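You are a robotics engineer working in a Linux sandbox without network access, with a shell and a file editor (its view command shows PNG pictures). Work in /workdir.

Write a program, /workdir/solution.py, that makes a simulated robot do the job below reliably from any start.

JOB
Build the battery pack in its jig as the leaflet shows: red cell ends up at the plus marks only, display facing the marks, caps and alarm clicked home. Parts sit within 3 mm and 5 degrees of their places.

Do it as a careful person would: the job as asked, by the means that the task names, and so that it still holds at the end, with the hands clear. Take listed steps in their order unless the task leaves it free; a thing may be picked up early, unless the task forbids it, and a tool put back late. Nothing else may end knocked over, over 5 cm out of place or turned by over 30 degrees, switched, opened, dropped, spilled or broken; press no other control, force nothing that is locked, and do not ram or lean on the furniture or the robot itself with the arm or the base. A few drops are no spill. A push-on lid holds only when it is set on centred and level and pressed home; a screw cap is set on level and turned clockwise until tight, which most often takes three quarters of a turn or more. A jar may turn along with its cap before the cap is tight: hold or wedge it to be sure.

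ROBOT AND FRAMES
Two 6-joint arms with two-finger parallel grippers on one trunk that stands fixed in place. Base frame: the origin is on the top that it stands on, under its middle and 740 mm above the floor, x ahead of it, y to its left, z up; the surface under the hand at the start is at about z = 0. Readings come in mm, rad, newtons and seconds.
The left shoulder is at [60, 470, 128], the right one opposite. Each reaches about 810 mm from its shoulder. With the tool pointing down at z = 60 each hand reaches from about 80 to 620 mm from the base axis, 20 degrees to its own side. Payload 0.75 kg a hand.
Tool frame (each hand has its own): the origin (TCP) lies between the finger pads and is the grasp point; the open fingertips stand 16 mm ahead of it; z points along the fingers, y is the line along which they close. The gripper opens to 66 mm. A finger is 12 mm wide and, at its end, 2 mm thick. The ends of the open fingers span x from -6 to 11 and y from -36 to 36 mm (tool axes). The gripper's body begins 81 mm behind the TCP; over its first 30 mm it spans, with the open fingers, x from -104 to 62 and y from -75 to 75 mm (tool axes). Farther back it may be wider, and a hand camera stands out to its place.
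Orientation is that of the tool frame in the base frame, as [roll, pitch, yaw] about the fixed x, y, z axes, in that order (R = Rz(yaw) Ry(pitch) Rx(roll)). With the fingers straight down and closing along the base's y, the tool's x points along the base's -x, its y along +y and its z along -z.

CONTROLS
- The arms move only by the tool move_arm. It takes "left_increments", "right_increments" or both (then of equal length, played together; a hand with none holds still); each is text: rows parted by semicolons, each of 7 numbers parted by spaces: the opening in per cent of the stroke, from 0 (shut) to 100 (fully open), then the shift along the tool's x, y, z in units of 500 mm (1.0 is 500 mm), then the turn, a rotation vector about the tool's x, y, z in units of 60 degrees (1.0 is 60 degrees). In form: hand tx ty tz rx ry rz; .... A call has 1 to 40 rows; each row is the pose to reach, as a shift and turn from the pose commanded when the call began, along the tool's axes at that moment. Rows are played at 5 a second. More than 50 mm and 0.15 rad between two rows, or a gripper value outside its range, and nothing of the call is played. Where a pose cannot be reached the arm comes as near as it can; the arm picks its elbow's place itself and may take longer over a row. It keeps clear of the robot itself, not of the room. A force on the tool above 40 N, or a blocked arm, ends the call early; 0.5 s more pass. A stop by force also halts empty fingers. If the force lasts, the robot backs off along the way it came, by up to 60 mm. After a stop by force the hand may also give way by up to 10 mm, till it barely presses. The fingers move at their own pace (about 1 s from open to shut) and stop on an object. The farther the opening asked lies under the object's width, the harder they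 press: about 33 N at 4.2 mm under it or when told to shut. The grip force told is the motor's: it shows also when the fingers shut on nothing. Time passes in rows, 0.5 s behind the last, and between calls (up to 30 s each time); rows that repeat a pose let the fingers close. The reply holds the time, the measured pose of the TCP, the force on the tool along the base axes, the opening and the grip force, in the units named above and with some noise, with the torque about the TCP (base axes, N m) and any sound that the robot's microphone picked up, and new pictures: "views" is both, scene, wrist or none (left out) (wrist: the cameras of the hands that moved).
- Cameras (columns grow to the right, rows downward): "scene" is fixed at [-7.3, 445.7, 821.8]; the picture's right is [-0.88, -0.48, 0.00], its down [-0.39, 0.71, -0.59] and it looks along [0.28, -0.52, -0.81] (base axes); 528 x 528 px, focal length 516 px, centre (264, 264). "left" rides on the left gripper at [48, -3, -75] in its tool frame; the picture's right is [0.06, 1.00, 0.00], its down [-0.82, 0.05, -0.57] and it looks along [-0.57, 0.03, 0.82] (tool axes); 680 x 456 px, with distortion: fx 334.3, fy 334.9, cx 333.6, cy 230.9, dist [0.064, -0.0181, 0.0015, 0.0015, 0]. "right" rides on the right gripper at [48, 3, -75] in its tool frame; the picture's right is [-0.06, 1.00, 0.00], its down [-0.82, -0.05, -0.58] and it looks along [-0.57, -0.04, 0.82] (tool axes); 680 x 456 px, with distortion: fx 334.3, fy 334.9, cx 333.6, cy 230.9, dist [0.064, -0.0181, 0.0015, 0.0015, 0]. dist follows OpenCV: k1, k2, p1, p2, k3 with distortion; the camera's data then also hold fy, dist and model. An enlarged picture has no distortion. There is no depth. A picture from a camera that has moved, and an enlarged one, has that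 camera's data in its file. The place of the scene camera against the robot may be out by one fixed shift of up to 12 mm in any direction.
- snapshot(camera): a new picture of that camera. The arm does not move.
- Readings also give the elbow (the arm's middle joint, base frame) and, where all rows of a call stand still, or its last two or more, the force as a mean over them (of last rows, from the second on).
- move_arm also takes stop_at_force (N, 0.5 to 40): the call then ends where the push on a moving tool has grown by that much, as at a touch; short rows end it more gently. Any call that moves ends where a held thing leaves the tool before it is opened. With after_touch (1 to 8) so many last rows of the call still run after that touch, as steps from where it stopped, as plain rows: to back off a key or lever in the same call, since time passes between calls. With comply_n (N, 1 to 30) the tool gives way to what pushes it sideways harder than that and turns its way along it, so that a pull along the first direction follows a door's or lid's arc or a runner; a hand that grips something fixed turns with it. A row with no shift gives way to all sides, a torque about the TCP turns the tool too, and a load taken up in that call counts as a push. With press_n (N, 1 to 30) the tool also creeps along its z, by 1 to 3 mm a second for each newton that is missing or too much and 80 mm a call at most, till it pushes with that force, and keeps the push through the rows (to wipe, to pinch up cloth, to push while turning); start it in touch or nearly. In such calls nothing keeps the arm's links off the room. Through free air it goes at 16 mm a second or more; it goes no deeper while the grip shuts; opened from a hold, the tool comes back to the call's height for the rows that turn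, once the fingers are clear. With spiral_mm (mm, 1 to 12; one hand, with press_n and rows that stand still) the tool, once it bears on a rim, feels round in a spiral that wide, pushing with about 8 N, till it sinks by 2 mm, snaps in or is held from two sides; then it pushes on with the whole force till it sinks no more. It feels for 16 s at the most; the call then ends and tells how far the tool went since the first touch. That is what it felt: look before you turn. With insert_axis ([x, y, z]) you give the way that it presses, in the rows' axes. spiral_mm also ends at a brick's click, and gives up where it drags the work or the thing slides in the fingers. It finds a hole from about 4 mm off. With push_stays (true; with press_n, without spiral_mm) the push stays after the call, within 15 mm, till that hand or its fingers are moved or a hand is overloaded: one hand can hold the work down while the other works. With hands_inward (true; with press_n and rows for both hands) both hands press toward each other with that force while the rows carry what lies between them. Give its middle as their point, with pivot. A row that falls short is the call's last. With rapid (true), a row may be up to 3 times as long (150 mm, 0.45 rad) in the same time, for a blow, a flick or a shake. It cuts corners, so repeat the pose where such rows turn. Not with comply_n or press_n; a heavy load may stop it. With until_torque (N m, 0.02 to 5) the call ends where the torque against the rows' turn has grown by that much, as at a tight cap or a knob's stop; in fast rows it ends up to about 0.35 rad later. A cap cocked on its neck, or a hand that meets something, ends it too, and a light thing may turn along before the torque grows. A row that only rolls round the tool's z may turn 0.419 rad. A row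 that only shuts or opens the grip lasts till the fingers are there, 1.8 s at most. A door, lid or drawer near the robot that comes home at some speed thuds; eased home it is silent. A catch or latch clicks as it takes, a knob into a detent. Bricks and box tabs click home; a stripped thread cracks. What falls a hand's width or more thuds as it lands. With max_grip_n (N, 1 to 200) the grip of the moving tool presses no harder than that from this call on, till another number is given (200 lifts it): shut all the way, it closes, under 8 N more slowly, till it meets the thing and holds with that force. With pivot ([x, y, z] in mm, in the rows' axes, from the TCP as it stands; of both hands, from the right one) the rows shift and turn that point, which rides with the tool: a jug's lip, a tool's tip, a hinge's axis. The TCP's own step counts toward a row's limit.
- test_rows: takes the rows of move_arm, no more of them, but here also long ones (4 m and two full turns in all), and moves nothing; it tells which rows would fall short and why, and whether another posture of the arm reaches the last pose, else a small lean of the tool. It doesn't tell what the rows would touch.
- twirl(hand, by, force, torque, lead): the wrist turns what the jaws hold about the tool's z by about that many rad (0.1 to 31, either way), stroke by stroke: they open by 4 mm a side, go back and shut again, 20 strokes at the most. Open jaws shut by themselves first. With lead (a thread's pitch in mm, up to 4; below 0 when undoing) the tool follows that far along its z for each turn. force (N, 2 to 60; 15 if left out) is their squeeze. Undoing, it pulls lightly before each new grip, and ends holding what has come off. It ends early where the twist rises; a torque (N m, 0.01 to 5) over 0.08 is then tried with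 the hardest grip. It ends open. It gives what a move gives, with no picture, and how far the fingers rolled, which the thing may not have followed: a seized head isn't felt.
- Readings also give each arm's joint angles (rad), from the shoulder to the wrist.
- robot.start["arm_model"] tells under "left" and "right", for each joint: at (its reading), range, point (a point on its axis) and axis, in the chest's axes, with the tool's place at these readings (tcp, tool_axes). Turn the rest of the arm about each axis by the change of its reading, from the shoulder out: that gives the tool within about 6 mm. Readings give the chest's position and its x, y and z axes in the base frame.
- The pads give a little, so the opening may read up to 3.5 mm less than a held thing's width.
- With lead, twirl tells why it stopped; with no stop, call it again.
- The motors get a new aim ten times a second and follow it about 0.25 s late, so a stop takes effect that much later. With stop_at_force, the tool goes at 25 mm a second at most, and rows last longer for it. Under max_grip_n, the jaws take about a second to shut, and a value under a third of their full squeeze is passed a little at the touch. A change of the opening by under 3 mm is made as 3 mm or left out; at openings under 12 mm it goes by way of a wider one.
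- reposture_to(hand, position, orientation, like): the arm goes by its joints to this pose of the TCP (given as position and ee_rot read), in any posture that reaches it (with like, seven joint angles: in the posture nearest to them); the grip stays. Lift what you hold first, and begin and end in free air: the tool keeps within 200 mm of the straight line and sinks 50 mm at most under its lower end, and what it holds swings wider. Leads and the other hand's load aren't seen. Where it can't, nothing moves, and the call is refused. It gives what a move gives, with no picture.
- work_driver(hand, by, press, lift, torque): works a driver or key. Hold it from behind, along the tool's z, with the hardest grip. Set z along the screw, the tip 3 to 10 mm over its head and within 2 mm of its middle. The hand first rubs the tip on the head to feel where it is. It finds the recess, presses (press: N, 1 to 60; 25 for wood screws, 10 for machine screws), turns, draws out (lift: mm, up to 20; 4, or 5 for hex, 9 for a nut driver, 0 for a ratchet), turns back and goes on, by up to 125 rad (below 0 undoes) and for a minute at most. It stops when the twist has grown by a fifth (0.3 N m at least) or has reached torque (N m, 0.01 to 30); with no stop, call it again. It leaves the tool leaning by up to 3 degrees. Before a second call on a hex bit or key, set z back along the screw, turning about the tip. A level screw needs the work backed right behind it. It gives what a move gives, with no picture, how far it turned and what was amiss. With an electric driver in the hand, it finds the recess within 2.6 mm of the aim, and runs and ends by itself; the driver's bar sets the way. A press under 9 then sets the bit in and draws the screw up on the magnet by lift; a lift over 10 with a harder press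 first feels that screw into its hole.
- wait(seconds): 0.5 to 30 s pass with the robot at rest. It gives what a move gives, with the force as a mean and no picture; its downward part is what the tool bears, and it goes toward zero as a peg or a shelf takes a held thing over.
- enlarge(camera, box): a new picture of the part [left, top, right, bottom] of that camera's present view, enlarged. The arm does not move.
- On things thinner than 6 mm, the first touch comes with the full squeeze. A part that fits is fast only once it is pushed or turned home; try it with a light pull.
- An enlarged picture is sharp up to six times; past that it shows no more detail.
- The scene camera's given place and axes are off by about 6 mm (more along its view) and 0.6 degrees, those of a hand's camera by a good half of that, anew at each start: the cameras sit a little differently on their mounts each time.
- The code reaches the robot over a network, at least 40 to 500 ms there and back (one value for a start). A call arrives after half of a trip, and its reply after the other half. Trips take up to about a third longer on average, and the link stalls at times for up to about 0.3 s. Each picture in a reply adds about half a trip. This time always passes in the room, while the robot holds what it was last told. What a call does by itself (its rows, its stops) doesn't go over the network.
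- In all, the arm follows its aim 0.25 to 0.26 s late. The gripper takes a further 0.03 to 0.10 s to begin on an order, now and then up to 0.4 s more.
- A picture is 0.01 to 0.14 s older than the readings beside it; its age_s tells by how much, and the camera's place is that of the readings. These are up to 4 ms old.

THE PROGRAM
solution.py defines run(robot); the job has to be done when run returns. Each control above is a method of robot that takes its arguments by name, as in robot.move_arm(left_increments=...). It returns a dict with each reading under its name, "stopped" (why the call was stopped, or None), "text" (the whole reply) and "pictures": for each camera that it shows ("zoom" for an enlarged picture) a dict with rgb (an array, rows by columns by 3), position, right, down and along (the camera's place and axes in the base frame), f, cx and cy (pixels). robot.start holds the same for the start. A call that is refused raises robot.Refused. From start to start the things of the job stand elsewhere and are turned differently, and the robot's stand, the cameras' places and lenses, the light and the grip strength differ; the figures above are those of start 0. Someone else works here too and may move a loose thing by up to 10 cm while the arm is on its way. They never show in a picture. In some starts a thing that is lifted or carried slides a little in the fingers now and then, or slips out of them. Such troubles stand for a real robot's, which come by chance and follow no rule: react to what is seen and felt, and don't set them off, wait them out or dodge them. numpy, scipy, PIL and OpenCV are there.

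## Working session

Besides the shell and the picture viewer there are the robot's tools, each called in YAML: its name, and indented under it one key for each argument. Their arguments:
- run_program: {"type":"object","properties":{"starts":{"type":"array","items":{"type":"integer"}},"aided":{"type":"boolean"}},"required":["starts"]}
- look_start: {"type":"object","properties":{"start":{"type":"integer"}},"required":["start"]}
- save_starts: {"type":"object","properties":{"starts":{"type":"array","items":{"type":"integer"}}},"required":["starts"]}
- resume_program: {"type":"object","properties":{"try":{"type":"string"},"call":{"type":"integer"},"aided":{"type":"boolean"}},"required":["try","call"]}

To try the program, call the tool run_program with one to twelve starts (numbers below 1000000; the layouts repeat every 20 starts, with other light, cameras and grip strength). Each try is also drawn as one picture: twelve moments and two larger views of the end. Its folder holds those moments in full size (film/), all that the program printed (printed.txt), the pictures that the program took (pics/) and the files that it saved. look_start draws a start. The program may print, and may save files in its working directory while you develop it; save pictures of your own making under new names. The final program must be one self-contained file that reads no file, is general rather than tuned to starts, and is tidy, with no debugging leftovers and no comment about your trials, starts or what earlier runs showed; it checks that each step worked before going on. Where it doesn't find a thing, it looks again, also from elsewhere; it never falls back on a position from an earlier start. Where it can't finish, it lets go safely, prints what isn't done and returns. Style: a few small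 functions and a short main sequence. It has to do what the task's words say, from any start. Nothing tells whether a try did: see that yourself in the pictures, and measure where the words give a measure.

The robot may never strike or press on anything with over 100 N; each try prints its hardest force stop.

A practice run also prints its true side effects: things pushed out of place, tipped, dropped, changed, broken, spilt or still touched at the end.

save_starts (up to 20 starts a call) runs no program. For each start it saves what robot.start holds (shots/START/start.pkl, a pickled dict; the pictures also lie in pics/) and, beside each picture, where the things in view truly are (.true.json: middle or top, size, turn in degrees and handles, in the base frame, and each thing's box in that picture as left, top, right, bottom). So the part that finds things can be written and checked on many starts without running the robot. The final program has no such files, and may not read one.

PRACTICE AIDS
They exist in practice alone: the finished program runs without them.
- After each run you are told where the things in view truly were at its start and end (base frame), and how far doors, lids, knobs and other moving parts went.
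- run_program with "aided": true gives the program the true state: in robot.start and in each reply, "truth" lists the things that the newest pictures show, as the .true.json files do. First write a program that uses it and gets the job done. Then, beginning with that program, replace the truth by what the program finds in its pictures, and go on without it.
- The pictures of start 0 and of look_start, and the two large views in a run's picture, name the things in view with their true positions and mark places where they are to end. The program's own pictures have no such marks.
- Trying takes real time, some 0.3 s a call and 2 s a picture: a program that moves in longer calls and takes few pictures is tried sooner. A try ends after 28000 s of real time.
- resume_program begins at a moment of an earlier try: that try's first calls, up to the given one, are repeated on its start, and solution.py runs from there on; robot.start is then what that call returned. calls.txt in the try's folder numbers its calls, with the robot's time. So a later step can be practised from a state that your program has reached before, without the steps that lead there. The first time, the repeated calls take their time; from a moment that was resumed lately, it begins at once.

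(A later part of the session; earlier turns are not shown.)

View /workdir/pics/t.png

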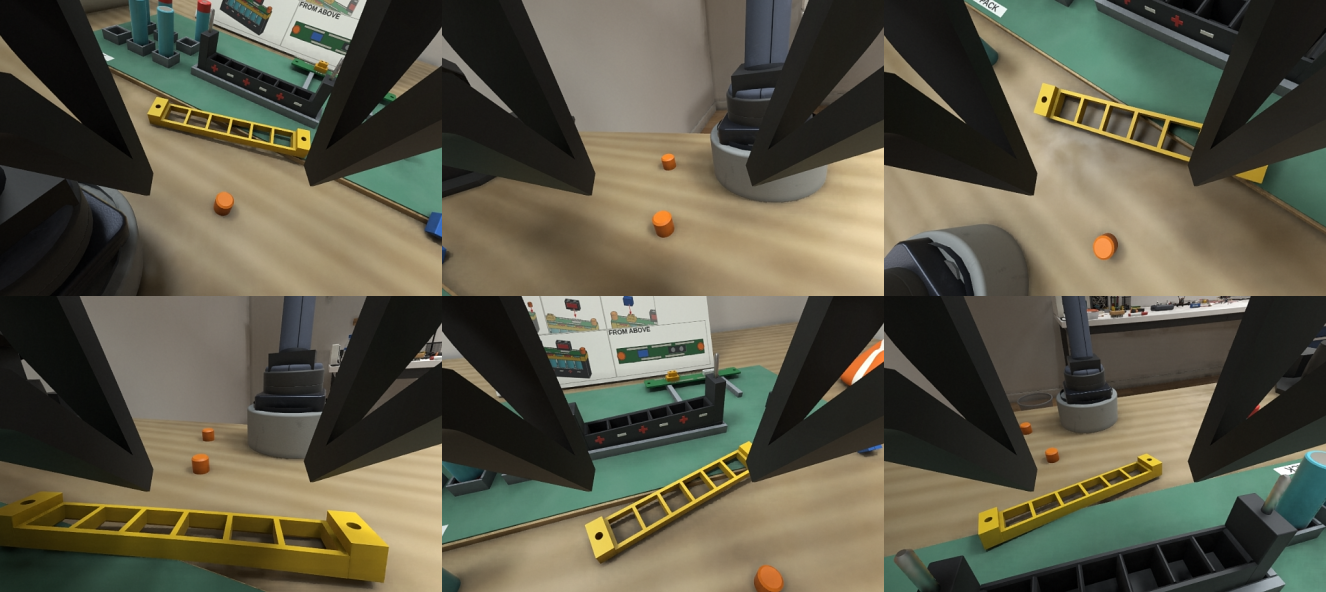

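```bash
cd /workdir && ls -la . src dev runs && wc -l src/*.py dev/*.py
```

```text
.:
total 80
drwxr-xr-x  8 agent agent  4096 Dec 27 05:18 .
drwxr-xr-x 22 root  root   4096 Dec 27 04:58 ..
drwxr-xr-x  2 agent agent  4096 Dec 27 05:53 dev
drwxr-xr-x  2 agent agent  4096 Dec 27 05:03 pics
drwxr-xr-x 23 agent agent  4096 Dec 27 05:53 runs
drwxr-xr-x 22 agent agent  4096 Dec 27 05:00 shots
-rw-r--r--  1 agent agent 44365 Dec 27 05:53 solution.py
drwxr-xr-x  2 agent agent  4096 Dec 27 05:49 src
drwxr-xr-x  3 agent agent  4096 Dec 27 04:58 start0

dev:
total 760
drwxr-xr-x 2 agent agent   4096 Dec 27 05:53 .
drwxr-xr-x 8 agent agent   4096 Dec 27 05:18 ..
-rw-r--r-- 1 agent agent    635 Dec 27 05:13 D.pkl
-rw-r--r-- 1 agent agent  78803 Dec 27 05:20 armdata.pkl
-rw-r--r-- 1 agent agent    941 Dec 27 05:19 armdata.py
-rw-r--r-- 1 agent agent   2508 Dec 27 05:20 armfit.py
-rw-r--r-- 1 agent agent   2075 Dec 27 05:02 base0.py
-rw-r--r-- 1 agent agent    297 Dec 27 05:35 build.py
-rw-r--r-- 1 agent agent    967 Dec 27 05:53 dbg.py
-rw-r--r-- 1 agent agent   4633 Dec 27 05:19 dims.py
-rw-r--r-- 1 agent agent   1121 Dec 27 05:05 kin0.py
-rw-r--r-- 1 agent agent   4178 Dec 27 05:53 lib.py
-rw-r--r-- 1 agent agent 620389 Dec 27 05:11 masks.pkl
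-rw-r--r-- 1 agent agent   2486 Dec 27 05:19 measure.py
-rw-r--r-- 1 agent agent    916 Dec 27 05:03 mont.py
-rw-r--r-- 1 agent agent    868 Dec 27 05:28 truth.py
-rw-r--r-- 1 agent agent   2258 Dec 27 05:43 x1.py
-rw-r--r-- 1 agent agent   1558 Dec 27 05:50 x2.py

runs:
total 92
drwxr-xr-x 23 agent agent 4096 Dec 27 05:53 .
drwxr-xr-x  8 agent agent 4096 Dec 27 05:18 ..
drwxr-xr-x  4 agent agent 4096 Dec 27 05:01 002_start2
drwxr-xr-x  4 agent agent 4096 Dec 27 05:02 003_start0
drwxr-xr-x  4 agent agent 4096 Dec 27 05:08 004_start0
drwxr-xr-x  4 agent agent 4096 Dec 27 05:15 005_start0
drwxr-xr-x  4 agent agent 4096 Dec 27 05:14 005_start2
drwxr-xr-x  4 agent agent 4096 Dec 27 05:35 006_start0
drwxr-xr-x  4 agent agent 4096 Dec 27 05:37 007_start0
drwxr-xr-x  4 agent agent 4096 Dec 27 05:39 008_start0
drwxr-xr-x  4 agent agent 4096 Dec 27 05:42 009_start0
drwxr-xr-x  4 agent agent 4096 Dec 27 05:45 010_start0
drwxr-xr-x  4 agent agent 4096 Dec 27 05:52 011_start2
drwxr-xr-x  4 agent agent 4096 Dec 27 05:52 011_start4
drwxr-xr-x  4 agent agent 4096 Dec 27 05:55 012_start10
drwxr-xr-x  4 agent agent 4096 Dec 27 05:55 012_start13
drwxr-xr-x  4 agent agent 4096 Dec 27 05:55 012_start21
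drwxr-xr-x  4 agent agent 4096 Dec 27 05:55 012_start3
drwxr-xr-x  4 agent agent 4096 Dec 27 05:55 012_start32
drwxr-xr-x  4 agent agent 4096 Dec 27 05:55 012_start39
drwxr-xr-x  4 agent agent 4096 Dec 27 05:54 012_start47
drwxr-xr-x  4 agent agent 4096 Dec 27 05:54 012_start54
drwxr-xr-x  4 agent agent 4096 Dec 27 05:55 012_start69

src:
total 68
drwxr-xr-x 2 agent agent 4096 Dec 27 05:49 .
drwxr-xr-x 8 agent agent 4096 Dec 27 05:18 ..
-rw-r--r-- 1 agent agent 1483 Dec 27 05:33 a_geom.py
-rw-r--r-- 1 agent agent 6390 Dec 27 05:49 b_shape.py
-rw-r--r-- 1 agent agent 4441 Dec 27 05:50 c_parts.py
-rw-r--r-- 1 agent agent 9019 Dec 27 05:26 d_fit.py
-rw-r--r-- 1 agent agent 3043 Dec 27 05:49 e_hand.py
-rw-r--r-- 1 agent agent 9401 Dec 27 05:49 f_arm.py
-rw-r--r-- 1 agent agent 4331 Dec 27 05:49 g_bench.py
-rw-r--r-- 1 agent agent 3732 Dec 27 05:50 h_see.py
   48 src/a_geom.py
  122 src/b_shape.py
   98 src/c_parts.py
  165 src/d_fit.py
   58 src/e_hand.py
  183 src/f_arm.py
   96 src/g_bench.py
   77 src/h_see.py
   12 dev/armdata.py
   40 dev/armfit.py
   41 dev/base0.py
    5 dev/build.py
   20 dev/dbg.py
   67 dev/dims.py
   20 dev/kin0.py
   68 dev/lib.py
   32 dev/measure.py
   18 dev/mont.py
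   17 dev/truth.py
   40 dev/x1.py
   20 dev/x2.py
 1247 total
```

```bash
cd /workdir && cat src/a_geom.py src/b_shape.py src/c_parts.py
```

```text
import cv2
import numpy as np
from numpy.linalg import inv, norm
from scipy.ndimage import gaussian_filter1d, maximum_filter1d
from scipy.spatial.transform import Rotation

X, Y, Z = np.eye(3)
RNG = np.random.default_rng(0)


class Trouble(Exception):
    """A step that did not work out."""


# ---------------------------------------------------------------- poses
# 4 x 4 matrices in mm, angles in degrees. These functions also take stacks of them.

def pose(shift=(0, 0, 0), rot=np.eye(3)):
    out = np.zeros(np.broadcast_shapes(np.shape(shift)[:-1], rot.shape[:-2]) + (4, 4))
    out[..., :3, :3], out[..., :3, 3], out[..., 3, 3] = rot, shift, 1
    return out


def turn(axis, degrees):
    v = np.radians(degrees)[..., None] * axis
    return pose(rot=Rotation.from_rotvec(v.reshape(-1, 3)).as_matrix().reshape(v.shape + (3,)))


def apply(t, points):
    return np.asarray(points, float) @ t[..., :3, :3].swapaxes(-1, -2) + (t[:3, 3] if t.ndim == 2 else t[..., None, :3, 3])


def step(v):
    """The pose of six numbers: a shift and a rotation vector."""
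    return pose(v[..., :3]) @ turn(v[..., 3:], 1.0)


def unstep(t):
    spin = Rotation.from_matrix(t[..., :3, :3].reshape(-1, 3, 3)).as_rotvec(degrees=True)
    return np.concatenate([t[..., :3, 3], spin.reshape(t.shape[:-2] + (3,))], -1)


def unit(v):
    return v / np.maximum(norm(v, axis=-1, keepdims=True), 1e-9)


def angle(a, b):
    return np.degrees(np.arccos(np.clip((unit(a) * unit(b)).sum(-1), -1, 1)))


# ---------------------------------------------------------------- shapes

PAINT = dict(wood=(200, 165, 120), mat=(105, 165, 125), black=(45, 43, 43), dark=(15, 15, 15),
             grey=(135, 132, 132), teal=(55, 145, 160), red=(200, 50, 45), yellow=(220, 185, 55),
             pcb=(40, 125, 60), orange=(235, 110, 35), amber=(235, 165, 40), white=(240, 238, 230),
             silver=(195, 190, 185), blue=(45, 85, 165))
HUE = {name: i for i, name in enumerate(PAINT)}


def tones(rgb):
    """Red against green, blue against green and brightness, all as logarithms."""
    logs = np.log(np.asarray(rgb, np.float32) + 20)
    return logs @ np.float32([[1, 0, 0.15], [-1, -1, 0.15], [0, 1, 0.15]])


TONES = tones(list(PAINT.values()))


def box(paint, size, z0, z1, at=(0, 0), bevel=0.0):
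    half = np.array(size) / 2
    return [(*(at - half), z0, *(at + half), z1, HUE[paint], 0, bevel)]


def disc(paint, width, z0, z1, at=(0, 0), bevel=0.0):
    return [box(paint, (width, width), z0, z1, at)[0][:7] + (1, bevel)]


def walls(paint, outer, inner, z0, z1, at=(0, 0)):
    (ox, oy), (ix, iy) = outer, inner
    return [solid for s in (-1, 1) for solid in
            box(paint, ((ox - ix) / 2, oy), z0, z1, (at[0] + s * (ox + ix) / 4, at[1]))
            + box(paint, (ix, (oy - iy) / 2), z0, z1, (at[0], at[1] + s * (oy + iy) / 4))]


class Shape:
    """Upright boxes and cylinders, with sample points along their edges."""

    def __init__(self, solids, spacing=1.5):
        table = np.array(solids, float)
        self.solids = solids
        self.lo, self.hi = table[:, :3], table[:, 3:6]
        self.paint, self.round, self.bevel = table[:, 6].astype(int), table[:, 7] > 0, table[:, 8]
        self.mid, self.half = (self.lo + self.hi) / 2, (self.hi - self.lo) / 2
        self.bounds = np.array([self.lo.min(0), self.hi.max(0)])
        self.corners = np.array(np.meshgrid(*self.bounds.T)).reshape(3, -1).T
        self.spacing = spacing
        point, n1, n2, owner = (np.concatenate(c) for c in zip(*self.outline()))
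        e = 0.01
        a, b, across = (self.gaps(point + e * i * n1 + e * j * n2) < 0 for i, j in ((1, -1), (-1, 1), (1, 1)))
        ridge = ~(a | b | across).any(1)
        seam = (a.any(1) ^ b.any(1)) & ~((a | b) & (self.paint == self.paint[owner, None])).any(1)
        real = ridge | seam
        self.edges = point[real], n1[real], n2[real], owner[real]

    def outline(self):
        for i, (mid, half) in enumerate(zip(self.mid, self.half)):
            def spread(length):
                n = int(np.clip(length / self.spacing, 1, 70))
                return (np.arange(n)[:, None] + 0.5) / n
            if self.round[i]:
                a = spread(max(2 * np.pi * half[0], 10 * self.spacing)) * 2 * np.pi
                out = np.cos(a) * X + np.sin(a) * Y
                lines = [(mid + out * half[0] + s * half[2] * Z, out, s * Z) for s in (-1, 1)]
            else:
                lines = [(mid + half * (a * u + b * v + (2 * spread(2 * half @ w) - 1) * w), a * u, b * v)
                         for u, v, w in ((X, Y, Z), (Y, Z, X), (Z, X, Y)) if half @ w > 0.6
                         for a in (-1, 1) for b in (-1, 1)]
            for p, n1, n2 in lines:
                yield p, n1 + 0 * p, n2 + 0 * p, np.full(len(p), i)

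    def gaps(self, points):
        """Distance from each point to each solid; below zero inside."""
        d = np.abs(points[:, None] - self.mid)
        q = d - self.half
        if self.round.any():
            q[:, self.round, 0] = np.hypot(d[:, self.round, 0], d[:, self.round, 1]) - self.half[self.round, 0]
            q[:, self.round, 1] = -1e3
        return np.linalg.norm(np.maximum(q, 0), axis=2) + np.minimum(q.max(2), 0)

    def cast(self, eye, rays):
        """How far along each ray the shape is met, and the paint there."""
        far, paint = np.full(len(rays), np.inf), np.zeros(len(rays), int)
        per = 1 / np.where(np.abs(rays) < 1e-9, 1e-9, rays)
        a, b = (self.bounds[0] - eye) * per, (self.bounds[1] - eye) * per
        use = np.flatnonzero(np.minimum(a, b).max(1) <= np.maximum(a, b).min(1))
        if len(use):
            enter, leave = [], []
            for k in range(3):
                a, b = np.outer(per[use, k], self.lo[:, k] - eye[k]), np.outer(per[use, k], self.hi[:, k] - eye[k])
                enter.append(np.minimum(a, b))
                leave.append(np.maximum(a, b))
            if self.round.any():
                flat, to = rays[use, :2], self.mid[self.round, :2] - eye[:2]
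                aa, bb = (flat ** 2).sum(1, keepdims=True) + 1e-12, flat @ to.T
                root = bb ** 2 - aa * ((to ** 2).sum(1) - self.half[self.round, 0] ** 2)
                reach = np.sign(root) * np.sqrt(np.abs(root))
                enter[0][:, self.round], leave[0][:, self.round] = (bb - reach) / aa, (bb + reach) / aa
            enter = np.maximum(np.maximum(enter[0], enter[1]), enter[2])
            enter[(enter > np.minimum(np.minimum(leave[0], leave[1]), leave[2])) | (enter < 0)] = np.inf
            far[use], paint[use] = enter.min(1), self.paint[enter.argmin(1)]
        return far, paint

    def edges_from(self, eye):
        """Edge points as sharp corners and as they look rounded, and their directions, with the cylinders' flanks."""
        point, n1, n2, owner = self.edges
        ray, along = unit(point - eye), np.cross(n1, n2)
        facing = np.c_[(ray * n1).sum(1), (ray * n2).sum(1)] < 0
        side = unit(np.cross(along, ray))
        side *= np.sign((side * (n1 + n2)).sum(1, keepdims=True))
        side = np.where(facing.all(1, keepdims=True), unit(n1 + n2), side)
        points, alongs = [point], [along]
        for i in np.flatnonzero(self.round & (self.half[:, 2] > 1)):
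            to = eye - self.mid[i]
            spread = np.arccos(min(1, self.half[i, 0] / np.hypot(to[0], to[1])))
            height = np.arange(self.lo[i, 2] + 1, self.hi[i, 2] - self.bevel[i] - 0.5, self.spacing)[:, None] * Z
            for a in np.arctan2(to[1], to[0]) + np.array([-spread, spread]):
                points.append(self.mid[i] * (1, 1, 0) + self.half[i, 0] * (np.cos(a) * X + np.sin(a) * Y) + height)
                alongs.append(Z + 0 * height)
        rounded = point + self.bevel[owner, None] * (side - n1 - n2)
        return np.concatenate(points), np.concatenate([rounded] + points[1:]), np.concatenate(alongs)


# ---------------------------------------------------------------- the kit
# Every frame has its origin at the middle of the underside, y along the pack towards its
# plus end, and x pointing away from the marks.

BOARD_TOP, PITCH, PIN_Y = 9.2, 25.0, 83.5
ENDS = (1, -1)


def board_solids():
    """The project board with its holders and rails, and the case in its jig."""
    s = box("mat", (255.7, 545.6), BOARD_TOP - 0.6, BOARD_TOP, (45, 0))
    s += walls("grey", (40.7, 193.1), (29.5, 181.5), BOARD_TOP, 19.7)
    s += walls("grey", (11.5, 27.3), (4.4, 19.7), BOARD_TOP, 16.2, (3.3, -189.9))
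    s += box("black", (28, 153.4), BOARD_TOP, 38.7)
    for k in range(6):
        s += walls("grey", (28.7, 28.7), (22.7, 22.7), BOARD_TOP, 22.8, (60 * (k // 3) - 17, 45 * (k % 3) + 142.2))
        at = (-14.2, (2.5 - k) * PITCH)
        s += box("white" if k % 2 else "red", (0.4, 10.2), 27.9, 31.1, at)
        s += [] if k % 2 else box("red", (0.4, 3.2), 24.4, 34.6, at)
    for end in ENDS:
        s += box("grey", (104.8, 8), BOARD_TOP, 17.7, (111.1, 50 * end - 112), 0.6)
        s += box("black", (28, 13.3), BOARD_TOP, 66.5, (0, 83.35 * end), 0.6)
        s += disc("silver", 4.8, 66.5, 94, (0, PIN_Y * end), 2.2)
    return s


def cell_solids():
    return (disc("silver", 17, 0, 0.1) + disc("teal", 21, 0.1, 61, bevel=0.5)
            + disc("red", 21.2, 61, 69.7, bevel=0.5) + disc("silver", 8, 69.7, 70))


def spacer_solids():
    s = walls("yellow", (28, 153), (22, 147), 0, 10)
    for k in range(-2, 3):
        s += box("yellow", (22, 3), 0, 10, (0, k * PITCH))
    for end in ENDS:
        s += box("yellow", (28, 14), 0, 16, (0, PIN_Y * end)) + disc("dark", 5.6, -0.02, 16.02, (0, PIN_Y * end))
    return s


def contact_solids():
    s = box("pcb", (28, 181), 0, 3) + walls("white", (9.4, 24.4), (4, 19), 3, 10, (0, -32))
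    s += box("amber", (13.8, 22), 3, 9.8, (0, 40)) + box("amber", (8, 15.6), 9.8, 16.9, (0, 40))
    for k in range(-2, 3):
        s += box("silver", (4.2, 42.2), 3, 3.2, (-10.5 if k % 2 else 10.5, k * PITCH))
    return s + [solid for end in ENDS for solid in disc("dark", 5.8, -0.02, 3.02, (0, PIN_Y * end))]


def lock_cap_solids():
    return disc("orange", 16, 0, 13) + disc("orange", 13, 13, 14.5) + disc("dark", 6, -0.02, 1)


def alarm_solids():
    s = box("black", (12.8, 38), 6, 30, bevel=1.0) + box("silver", (3.6, 18.4), 0, 6)
    s += box("red", (0.5, 30.3), 12.3, 26, (-6.65, 0))
    return s + [solid for end in ENDS for solid in disc("grey", 9, 30, 30.3, (0, 9.1 * end))]


def socket_cap_solids():
    return (box("blue", (13.4, 21), 0, 8.9) + box("blue", (13.2, 20.8), 8.9, 16.8, bevel=0.8)
            + box("dark", (10.5, 18), -0.02, 1))


class Kind:
    """A kind of part: its shape, the ways it can lie, and the ways it can be pinched.

    lies are its turns about y at rest. folds is in how many turns about z it looks the same.
    A pinch is (point, closing axis, width, cost). The part meets its seat entry mm above home.
    """

    def __init__(self, name, solids, count, lies, folds, pinches, entry, clicks=False):
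        self.name, self.shape, self.count = name, Shape(solids), count
        self.pinches, self.entry, self.clicks = pinches, entry, clicks
        self.twins = turn(Z, np.arange(folds) * 360 / folds)
        self.middle = self.shape.bounds[1, 2] / 2 * Z
        turns = turn(Y, np.array(lies)) @ pose(-self.middle)
        self.rests = pose(-apply(turns, self.shape.corners)[..., 2].min(1)[:, None] * Z) @ turns


class Part:
    def __init__(self, kind, at):
        self.kind, self.at, self.in_hand, self.seat = kind, at, None, None

    @property
    def middle(self):
        return apply(self.at, self.kind.middle)


BOARD = Shape(board_solids(), 2.0)
CELL = Kind("cell", cell_solids(), 6, (0, 180, 90), 24, [(z * Z, Y, 21, 0) for z in (14, 24, 35, 46, 56)], 27)
SPACER = Kind("spacer", spacer_solids(), 1, (0,), 2, [(6 * Z, X, 28, 0)], 27.5)
CONTACT = Kind("contact board", contact_solids(), 1, (0,), 1, [(1.5 * Z, X, 28, 0)], 11.5)
LOCK_CAP = Kind("lock cap", lock_cap_solids(), 2, (0, 180, 90), 24, [(7.25 * Z, Y, 16, 0)], 8.5, True)
ALARM = Kind("alarm", alarm_solids(), 1, (0, 90, -90, 180), 1, [(21 * Z, X, 12.8, 0), (19 * Z, Y, 38, 1)], 6, True)
SOCKET_CAP = Kind("socket cap", socket_cap_solids(), 1, (0, 90, 180), 2, [(9 * Z, X, 13.4, 0), (9 * Z, Y, 21, 0)], 7, True)
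KINDS = (CELL, SPACER, CONTACT, LOCK_CAP, ALARM, SOCKET_CAP)
```

```bash
cd /workdir && cat src/d_fit.py src/e_hand.py src/f_arm.py
```

```text
# ---------------------------------------------------------------- pictures and fitting

def stated_pose(picture):
    axes = np.array([picture[k] for k in ("right", "down", "along")]).T
    return pose(picture["position"], Rotation.from_matrix(axes).as_matrix())


class View:
    """A picture without distortion, and the pose of the camera that took it."""

    def __init__(self, picture, at=None):
        self.rgb, self.f = picture["rgb"], picture["f"]
        self.centre = np.array([picture["cx"], picture["cy"]]) - 0.5
        if "dist" in picture:
            lens = np.array([[self.f, 0, self.centre[0]], [0, picture["fy"], self.centre[1]], [0, 0, 1]])
            plain = np.array([[self.f, 0, self.centre[0]], [0, self.f, self.centre[1]], [0, 0, 1]])
            self.rgb = cv2.undistort(self.rgb, lens, np.array(picture["dist"], float), None, plain)
        self.pose = stated_pose(picture) if at is None else at
        self.soft = cv2.GaussianBlur(np.float32(self.rgb), (0, 0), 0.7)
        self.open = (self.rgb.max(2) > 0).astype(np.uint8)
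        self.open[:3] = self.open[-3:] = self.open[:, :3] = self.open[:, -3:] = 0

    @property
    def eye(self):
        return self.pose[:3, 3]

    def project(self, points):
        p = apply(inv(self.pose), points)
        return self.centre + self.f * p[..., :2] / np.maximum(p[..., 2:], 1)

    def rays(self, pixels):
        flat = (np.asarray(pixels, float) - self.centre) / self.f
        return unit(np.concatenate([flat, np.ones_like(flat[..., :1])], -1) @ self.pose[:3, :3].T)

    def on_level(self, pixels, z):
        ray = self.rays(pixels)
        return self.eye + ray * (z - self.eye[2]) / np.minimum(ray[..., 2:], -0.05)

    def shows(self, pixels):
        return sample(self.open, pixels, cv2.INTER_NEAREST) > 0


def sample(image, pixels, mode=cv2.INTER_LINEAR):
    grid = np.float32(pixels) if pixels.ndim == 3 else np.float32(pixels)[:, None]
    if not grid.size:
        return np.zeros(pixels.shape[:-1] + image.shape[2:], image.dtype)
    out = cv2.remap(image, grid, None, mode)
    return out if pixels.ndim == 3 else out[:, 0]


def trace(bodies, eye, rays):
    """Range and paint of what each ray meets first, among the bodies and the table."""
    far = np.where(rays[:, 2] < 0, -eye[2] / np.minimum(rays[:, 2], -1e-9), np.inf)
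    paint = np.full(len(rays), HUE["wood"])
    for shape, at in bodies:
        reach, hue = shape.cast(apply(inv(at), eye), rays @ at[:3, :3])
        paint = np.where(reach < far, hue, paint)
        far = np.minimum(far, reach)
    return far, paint


def visible_edges(view, shape, at, others):
    """Edge points of a body that a view should show: place, pixel, normal and the paints on both sides."""
    corner, point, along = shape.edges_from(apply(inv(at), view.eye))
    corner, point, along = apply(at, corner), apply(at, point), along @ at[:3, :3].T
    pixel = view.project(corner)
    run = view.project(corner + 0.1 * along) - pixel
    reach = np.linalg.norm(corner - view.eye, axis=1)
    keep = np.flatnonzero(view.shows(pixel) & (np.linalg.norm(run, axis=1) * reach > 0.03 * view.f))
    bodies = [(shape, at)] + list(others)
    keep = keep[trace(bodies, view.eye, unit(corner[keep] - view.eye))[0] > reach[keep] - 0.5]
    point, pixel, normal, scale = point[keep], pixel[keep], unit(run[keep, ::-1] * (1, -1)), view.f / reach[keep]
    beside = np.concatenate([pixel + k * normal for k in (-3, -1, 1, 3)])
    paint = trace(bodies, view.eye, view.rays(beside))[1].reshape(4, -1).T
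    keep = (paint[:, 0] == paint[:, 1]) & (paint[:, 2] == paint[:, 3]) & ((paint[:, 1] != paint[:, 2]) | (scale > 2.5))
    return point[keep], view.project(point[keep]), normal[keep], paint[keep, 1:3]


def edge_response(view, pixel, normal, paints, span):
    """At every pixel step along each edge's normal: the gradient, and how like that edge it looks."""
    line = pixel[:, None] + np.arange(-span - 1, span + 2)[None, :, None] * normal[:, None]
    across = (normal[:, ::-1] * (1, -1))[:, None]
    profile = sum(sample(view.soft, line + k * across) for k in (-1.3, 0, 1.3)) / 3
    slope = tones(profile[:, 2:]) - tones(profile[:, :-2])
    wanted = TONES[paints[:, 1]] - TONES[paints[:, 0]]
    agree = np.clip(1.5 * (unit(slope) * unit(wanted)[:, None]).sum(2), 0, 1)
    agree = np.where(paints[:, :1] != paints[:, 1:], agree, 0.5)
    power, free = (slope ** 2).sum(2), sample(view.open, line, cv2.INTER_NEAREST)
    like = agree * power / (power + 0.07 ** 2) * free[:, 2:] * free[:, :-2]
    return np.linalg.norm(profile[:, 2:] - profile[:, :-2], axis=2), like


def edge_rows(view, point, normal, frame):
    """Pixels that each edge point moves along its normal per mm and degree that the frame moves."""
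    local = apply(inv(view.pose), point)
    towards = np.c_[normal, -(normal * local[:, :2]).sum(1) / local[:, 2]] * (view.f / local[:, 2:])
    towards = towards @ view.pose[:3, :3].T @ frame[:3, :3]
    return np.c_[towards, np.radians(np.cross(apply(inv(frame), point), towards))]


def nearest_peaks(strength, like, guess, width):
    """For each edge point the best gradient peak near the guess: its offset and its worth."""
    span = strength.shape[1] // 2
    left, mid, right = strength[:, :-2], strength[:, 1:-1], strength[:, 2:]
    peak = (mid >= left) & (mid > right)
    where = np.arange(1 - span, span) + 0.5 * (right - left) / np.maximum(2 * mid - left - right, 1e-6) * peak
    worth = peak * like[:, 1:-1] * np.exp(-0.5 * ((where - guess[:, None]) / width) ** 2)
    best = np.arange(len(mid)), worth.argmax(1)
    return where[best], worth[best]


def coarse_shift(rows, response, spread):
    """The pose change, searched from many draws of the prior, under which most edge points fall on edges."""
    rarity = ((rows @ np.linalg.inv(rows.T @ rows + np.linalg.inv(spread))) * rows).sum(1)
    pick = RNG.choice(len(rows), 400, p=rarity / rarity.sum())
    rows, response, span = rows[pick], np.pad(response[pick], ((0, 0), (1, 1))), response.shape[1] // 2 + 1
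    prior, offsets = np.linalg.inv(spread), np.arange(-span, span + 1)
    outer = (rows[:, :, None] * rows[:, None]).reshape(-1, 36)
    tries = (RNG.normal(size=(1500, 6)) * RNG.uniform(0, 1.4, (1500, 1))) @ np.linalg.cholesky(spread).T
    for blur, keep in zip(np.geomspace(max(span / 12, 1.5), 1.0, 5), (120, 60, 30, 15, 8)):
        mass = gaussian_filter1d(response, blur, axis=1, mode="constant")
        centre = gaussian_filter1d(response * offsets, blur, axis=1, mode="constant") / (mass + 1e-6)
        mass[:, [0, -1]] = 0
        for _ in range(4):
            index = np.arange(len(rows)), np.clip(np.rint(tries @ rows.T) + span, 0, 2 * span).astype(int)
            trust = mass[index] * blur
            best = np.argsort(0.002 * ((tries @ prior) * tries).sum(1) - np.sqrt(trust + 0.05).mean(1))[:keep]
            trust = trust[best] * 100 / len(rows) / blur ** 2
            pull = (trust * centre[index[0], index[1][best]]) @ rows
            tries = np.linalg.solve((trust @ outer).reshape(-1, 6, 6) + prior, pull[..., None])[..., 0]
    return tries[0]


def fit(shape, at, views, sigma, others=(), frame=None, coarse=True, edges=visible_edges):
    """Moves a body till its edges lie on those in the views.

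    sigma is how unsure its pose is (mm and degrees, along and about the axes of frame).
    Returns the pose, the share of its edges that was found, and what the views tell of the pose.
    """
    frame = at if frame is None else frame
    spread = np.diag(np.square(sigma, dtype=float)) if np.ndim(sigma) == 1 else sigma
    prior, total = np.linalg.inv(spread), np.zeros(6)
    share, info = 0.0, np.zeros((6, 6))
    for wide in ((True, False, False) if coarse else (False, False)):
        now = frame @ step(total) @ inv(frame) @ at
        seen = [(view, *edges(view, shape, now, others)) for view in views]
        seen = [s for s in seen if len(s[1]) > 3]
        if sum(len(s[1]) for s in seen) < 12:
            return at, 0.0, np.zeros((6, 6))
        rows = np.concatenate([edge_rows(s[0], s[1], s[3], frame @ pose(total[:3])) for s in seen])
        span = int(np.clip(2.5 * np.sqrt(((rows @ spread) * rows).sum(1)).mean() + 4, 8, 90)) if wide else 7
        strength, like = map(np.concatenate, zip(*(edge_response(s[0], *s[2:], span) for s in seen)))
        change = np.zeros(6)
        if wide:
            change = coarse_shift(rows, like ** 2, spread)
        for width in (3, 2.2, 1.6, 1.2, 1.2):
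            where, worth = nearest_peaks(strength, like, rows @ change, width)
            trust = worth / max(1.0, worth.sum() / 40) / 0.6 ** 2
            info = (rows.T * trust) @ rows
            change = np.linalg.solve(info + prior, (rows.T * trust) @ where - prior @ total)
        total = unstep(pose(total[:3]) @ step(change) @ step(np.r_[0, 0, 0, total[3:]]))
        share = worth.sum() / sum(np.where(s[4][:, 0] == s[4][:, 1], 0.5, 1.0).sum() for s in seen)
    return frame @ step(total) @ inv(frame) @ at, share, info


# ---------------------------------------------------------------- the hand (tool axes)

TIP = 16.0
# Sections of a finger: z, its x from and to, and its inner and outer face beyond half the opening.
FINGER = np.array([[TIP, -5.1, 5.1, 0.8, 2.1], [-18.7, -18.5, 11.8, 4.6, 16.7],
                   [-38.7, -26.3, 21.0, 6.8, 26.0], [-50, -30, 31, 7, 29], [-72, -24, 24, 7, 29]])
# The rest of the hand as boxes: rail, camera, mount and wrist.
PALM = [((-24, -78, -102), (30, 78, -73)), ((30, -12, -95), (64, 12, -68)),
        ((-106, -32, -135), (-40, 32, -92)), ((-38, -42, -235), (38, 42, -100))]


def finger_corners(opening, side, z):
    x0, x1, inner, outer = (np.interp(-z, -FINGER[:, 0], FINGER[:, k]) for k in range(1, 5))
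    return np.array([(x, side * (opening / 2 + y), z) for x, y in ((x0, inner), (x1, inner), (x1, outer), (x0, outer))])


def hand_points(opening):
    """Points on the outside of the hand, and how much room each should have."""
    fingers = np.concatenate([finger_corners(opening, side, z) for side in ENDS for z in (TIP, 8, -2, -18, -38, -60)])
    palm = np.concatenate([np.array(np.meshgrid(*(np.linspace(a, b, int((b - a) / 40) + 2) for a, b in zip(lo, hi))))
                           .reshape(3, -1).T for lo, hi in PALM])
    points = np.r_[fingers, palm]
    return points, np.interp(-points[:, 2], [-TIP, 70], [0.7, 6])


def hide_fingers(view, tool, opening):
    for side in ENDS:
        for near, far in zip(FINGER[:-1, 0], FINGER[1:, 0]):
            corners = np.r_[finger_corners(opening, side, near), finger_corners(opening, side, far)]
            outline = cv2.convexHull(np.int32(np.rint(view.project(apply(tool, corners)))))
            cv2.fillConvexPoly(view.open, outline, 0)
            cv2.polylines(view.open, [outline], True, 0, int(view.f / 70))


def finger_edges(view, opening, tool, _others):
    """The outline of the fingertips, in the form that visible_edges gives."""
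    found = []
    for side in ENDS:
        tip, root = finger_corners(opening, side, TIP), finger_corners(opening, side, -18.7)
        middle = view.project(apply(tool, np.r_[tip, root].mean(0)))
        for a, b in ((tip[0], tip[1]), (tip[0], root[0]), (tip[2], root[2])):
            point = apply(tool, a + np.linspace(0.1, 0.9, 12)[:, None] * (b - a))
            pixel = view.project(point)
            normal = unit(pixel[-1] - pixel[0])[::-1] * (1, -1)
            normal *= np.sign(normal @ (pixel[0] - middle))
            found.append((point, pixel, normal + 0 * pixel, np.tile([HUE["black"], HUE["silver"]], (12, 1))))
    return [np.concatenate(column) for column in zip(*found)]


def true_mount(pictures, mount, opening):
    """The camera's pose on the hand, from where its pictures show the fingers."""
    views = [View(picture, mount) for picture in pictures]
    tool = np.eye(4)
    for sigma in ([5, 5, 6, 0.3, 0.3, 0.3], [2, 2, 3, 0.2, 0.2, 0.2]):
        tool, share, _ = fit(opening, tool, views, sigma, frame=mount, edges=finger_edges)
    return inv(tool) @ mount, share


# ---------------------------------------------------------------- the arms

SHOULDER = dict(left=(60, 470, 128), right=(60, -470, 128))
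LINKS = ((0 * Z, Z), (0 * Z, Y), (60 * X + 300 * Z, Y), (300 * Z, Z), (0 * Z, Y), (0 * Z, Z))
WRIST = 199.7
FRICTION = np.array([0.12, 0.6, 0.4, 0.13, 0.25, 0.18])  # how far each joint trails its aim
# How far the readings may be from the truth: joint zeros, flex per N m, the arm's foot, the tool.
ERRORS = np.ravel([[2.5] * 6, [0.01, 0.4, 0.6, 1.5, 1.5, 0.01], [12, 12, 3, 0.3, 0.3, 1.5], [3, 3, 3, 0.7, 0.7, 0.7]])
UNMODELLED = np.diag(np.square([1.0, 1.0, 1.0, 0.25, 0.25, 0.2]))


def chain(q):
    """The tool's pose from the shoulder, and each joint's place and axis."""
    at, places, axes = np.eye(4), [], []
    for k, (shift, axis) in enumerate(LINKS):
        at = at @ pose(shift) @ turn(axis, q[..., k])
        places.append(at[..., :3, 3])
        axes.append(at[..., :3, :3] @ axis)
    return at @ pose(WRIST * Z), np.stack(places, -2), np.stack(axes, -2)


def unchain(tool):
    """The joint angles for a tool pose from the shoulder; a stretched arm where it is too far."""
    wrist = tool[..., :3, 3] - WRIST * tool[..., :3, 2]
    upper, kink, fore = norm(LINKS[2][0]), np.radians(angle(LINKS[2][0], Z)), norm(LINKS[3][0])
    bend = np.arccos(np.clip(((wrist ** 2).sum(-1) - upper ** 2 - fore ** 2) / (2 * upper * fore), -1, 1))
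    lean = np.radians(angle(wrist, Z)) - np.arctan2(fore * np.sin(bend), upper + fore * np.cos(bend)) - kink
    waist, lean, bend = np.degrees([np.arctan2(wrist[..., 1], wrist[..., 0]), lean, bend + kink])
    m = turn(Y, -lean - bend) @ turn(Z, -waist) @ tool
    hand = np.degrees([np.arctan2(m[..., 1, 2], m[..., 0, 2]), np.arccos(np.clip(m[..., 2, 2], -1, 1)),
                       np.arctan2(m[..., 2, 1], -m[..., 2, 0])])
    return np.stack([waist, lean, bend, *hand], -1)


def levers(q, point):
    """Torque at each joint per newton of upward force at a point of the hand."""
    tool, places, axes = chain(q)
    return np.cross(axes, (tool @ pose(point))[..., None, :3, 3] - places)[..., 2] / 1000


def weight(q):
    return -7.4 * levers(q, -120 * Z)


def strain(q):
    """How awkward a posture is: near a joint's stop, stretched, or with a straight wrist."""
    easy = np.array([[-150, -80, 62, -70, 50, -140], [150, 55, 150, 70, 108, 140]])
    worst = np.array([[-170, -100, 36, -130, 18, -168], [170, 67, 172, 130, 121, 168]])
    return (20 * np.maximum((q[..., None, :] - easy) / (worst - easy), 0) ** 4).sum((-1, -2))


class Arm:
    """One arm: what it reads, where it truly is, and how to get it somewhere."""

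    def __init__(self, robot, side):
        self.robot, self.side, self.foot = robot, side, pose(SHOULDER[side])
        self.errors, self.spread, self.sightings = 0 * ERRORS, np.diag(ERRORS ** 2), []
        self.note(robot.start)
        self.aim, self.opening, self.sag, self.lead = self.q, 100.0, np.zeros(6), np.zeros(6)
        self.stated_mount = inv(self.read) @ stated_pose(robot.start["pictures"][side])
        self.mount = true_mount([robot.start["pictures"][side]], self.stated_mount, self.width)[0]

    def note(self, reply):
        turned = Rotation.from_euler("xyz", reply[self.side + "_ee_rot"]).as_matrix()
        self.read, self.width = pose(reply[self.side + "_position"], turned), reply[self.side + "_gripper_width"]
        self.q, self.reply = unchain(inv(self.foot) @ self.read), reply

    def model(self, q, errors=None):
        """The true pose of the tool at these joint readings."""
        zero, flex, foot, tool = np.split(self.errors if errors is None else errors, 4, axis=-1)
        return self.foot @ step(foot) @ chain(q + zero + flex * weight(q))[0] @ step(tool)

    @property
    def tool(self):
        return self.model(self.q)

    def joints(self, tool):
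        """The joint readings at which the tool truly has this pose."""
        zero, flex, foot, offset = np.split(self.errors, 4)
        q = plain = unchain(inv(self.foot @ step(foot)) @ tool @ inv(step(offset))) - zero
        for _ in range(2):
            q = plain - flex * weight(q)
        return q

    def misses(self, q, cameras):
        """How far these camera poses are from the model's, and how that changes with the model's errors."""
        nudged = self.errors + 0.01 * np.eye(len(ERRORS) + 1, len(ERRORS), -1)
        miss = unstep(inv(cameras) @ self.model(q, nudged[:, None]) @ self.mount)
        return miss[0], np.moveaxis(miss[1:] - miss[0], 0, -1) / 0.01

    def learn(self, camera, info):
        """Refits the model with one more sighting of where the camera truly is."""
        self.sightings.append((self.q, camera, info @ inv(np.eye(6) + UNMODELLED @ info)))
        q, cameras, trust = map(np.array, zip(*self.sightings))
        for robust in (0, 0, 1, 1):
            miss, slope = self.misses(q, cameras)
            held = trust / (1 + robust * np.einsum("ni,nij,nj->n", miss, trust, miss) / 20)[:, None, None]
            pull = slope.swapaxes(1, 2) @ held
            self.spread = inv((pull @ slope).sum(0) + np.diag(ERRORS ** -2.0))
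            self.errors = self.errors - self.spread @ ((pull @ miss[..., None]).sum(0)[:, 0] + self.errors / ERRORS ** 2)

    def doubt(self):
        """The covariance of the camera's pose, in its own axes."""
        slope = self.misses(self.q[None], self.tool @ self.mount)[1][0]
        return slope @ self.spread @ slope.T + UNMODELLED

    def play(self, aims, pace=45.0, **options):
        """Sends joint aims as rows of at most pace mm. False if the robot stopped early."""
        rows = []
        for a, b in zip([self.aim, *aims], aims):
            shift, spin = norm(unstep(inv(chain(a)[0]) @ chain(b)[0]).reshape(2, 3), axis=1)
            n = int(max(shift / pace, spin / 6.0, np.abs(b - a).max() / 6.0)) + 1
            rows += list(np.linspace(a, b, n + 1)[1:])
        for first in range(0, len(rows), 18):
            part = np.array(rows[first:first + 18])
            moves = unstep(inv(chain(self.aim)[0]) @ chain(part)[0]) / np.repeat([500, 60], 3)
            text = "; ".join(" ".join(f"{v:.5f}" for v in (self.opening, *move)) for move in moves)
            self.note(self.robot.move_arm(**{self.side + "_increments": text}, **options))
            self.aim = part[-1]
            if self.reply["stopped"]:
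                self.aim = self.q
                return False
        return True

    def follow(self, path, pace=45.0, free=True, **options):
        """Moves through these joint readings, aiming ahead by what friction and sag take off."""
        if min(q[2] for q in path) < 27:
            raise Trouble("out of reach")
        aims = []
        for move, q in zip(np.diff([self.q, *path], axis=0), path):
            self.lead = np.clip(self.lead + 2 * move, -FRICTION, FRICTION)
            aims.append(q - self.sag + self.lead)
        done = self.play(aims, pace, **options)
        if done and free:
            self.sag = np.clip(self.sag + (np.abs(self.lead) >= FRICTION) * (self.q - path[-1]), -2, 2)
        return done

    def line(self, tool, pace=10.0, **options):
        """Moves the tool straight to a pose."""
        here = self.tool
        move = unstep(inv(here) @ tool)
        parts = np.linspace(0, 1, int(norm(move) / (0.8 * pace)) + 2)[1:, None]
        return self.follow(self.joints(here @ step(parts * move)), pace, **options)

    def nudge(self, shift, rows=2, **options):
        """Shifts the aim along the base axes, whatever the arm meets."""
        aim = chain(self.aim)[0]
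        return self.play(unchain(pose(np.linspace(0, 1, rows + 1)[1:, None] * shift) @ aim), **options)

    def creep(self, tool, point, stride=1.0):
        """Sinks to a pose in short steps that steer a point of the hand onto its plumb line. Gives the miss."""
        for _ in range(int((self.tool[2, 3] - tool[2, 3] + 9) / stride)):
            miss = apply(self.tool, point) - apply(tool, point)
            if miss[2] < stride / 2 or not self.nudge(np.r_[np.clip(-0.7 * miss[:2], -1.5, 1.5), -stride]):
                break
        return apply(self.tool, point) - apply(tool, point)

    def grip(self, width, **options):
        self.opening = float(np.clip(width / 0.66, 0, 100))
        self.play([self.aim] * 3, **options)

    def view(self, picture):
        tool = self.tool
        view = View(picture, tool @ self.mount @ inv(self.read @ self.stated_mount) @ stated_pose(picture))
        hide_fingers(view, tool, self.width)
        return view

    def look(self):
        self.play([self.aim], views="wrist")
        return self.view(self.reply["pictures"][self.side])

    def zoom(self, points):
        """An enlarged view that holds these points, as far as the camera has them in sight."""
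        plain = self.robot.start["pictures"][self.side]
        size = np.array(plain["rgb"].shape[1::-1])
        local = apply(inv(self.tool @ self.mount), points)
        pixels = np.clip((plain["cx"], plain["cy"]) + plain["f"] * local[:, :2] / np.maximum(local[:, 2:], 1), 0, size)
        half = size * np.clip((np.ptp(pixels, axis=0) / size).max() * 0.55, 1 / 10, 0.49)
        middle = np.clip((pixels.min(0) + pixels.max(0)) / 2, half, size - half)
        box = [int(v) for v in (*(middle - half), *(middle + half))]
        return self.view(self.robot.enlarge(camera=self.side, box=box)["pictures"]["zoom"])
```

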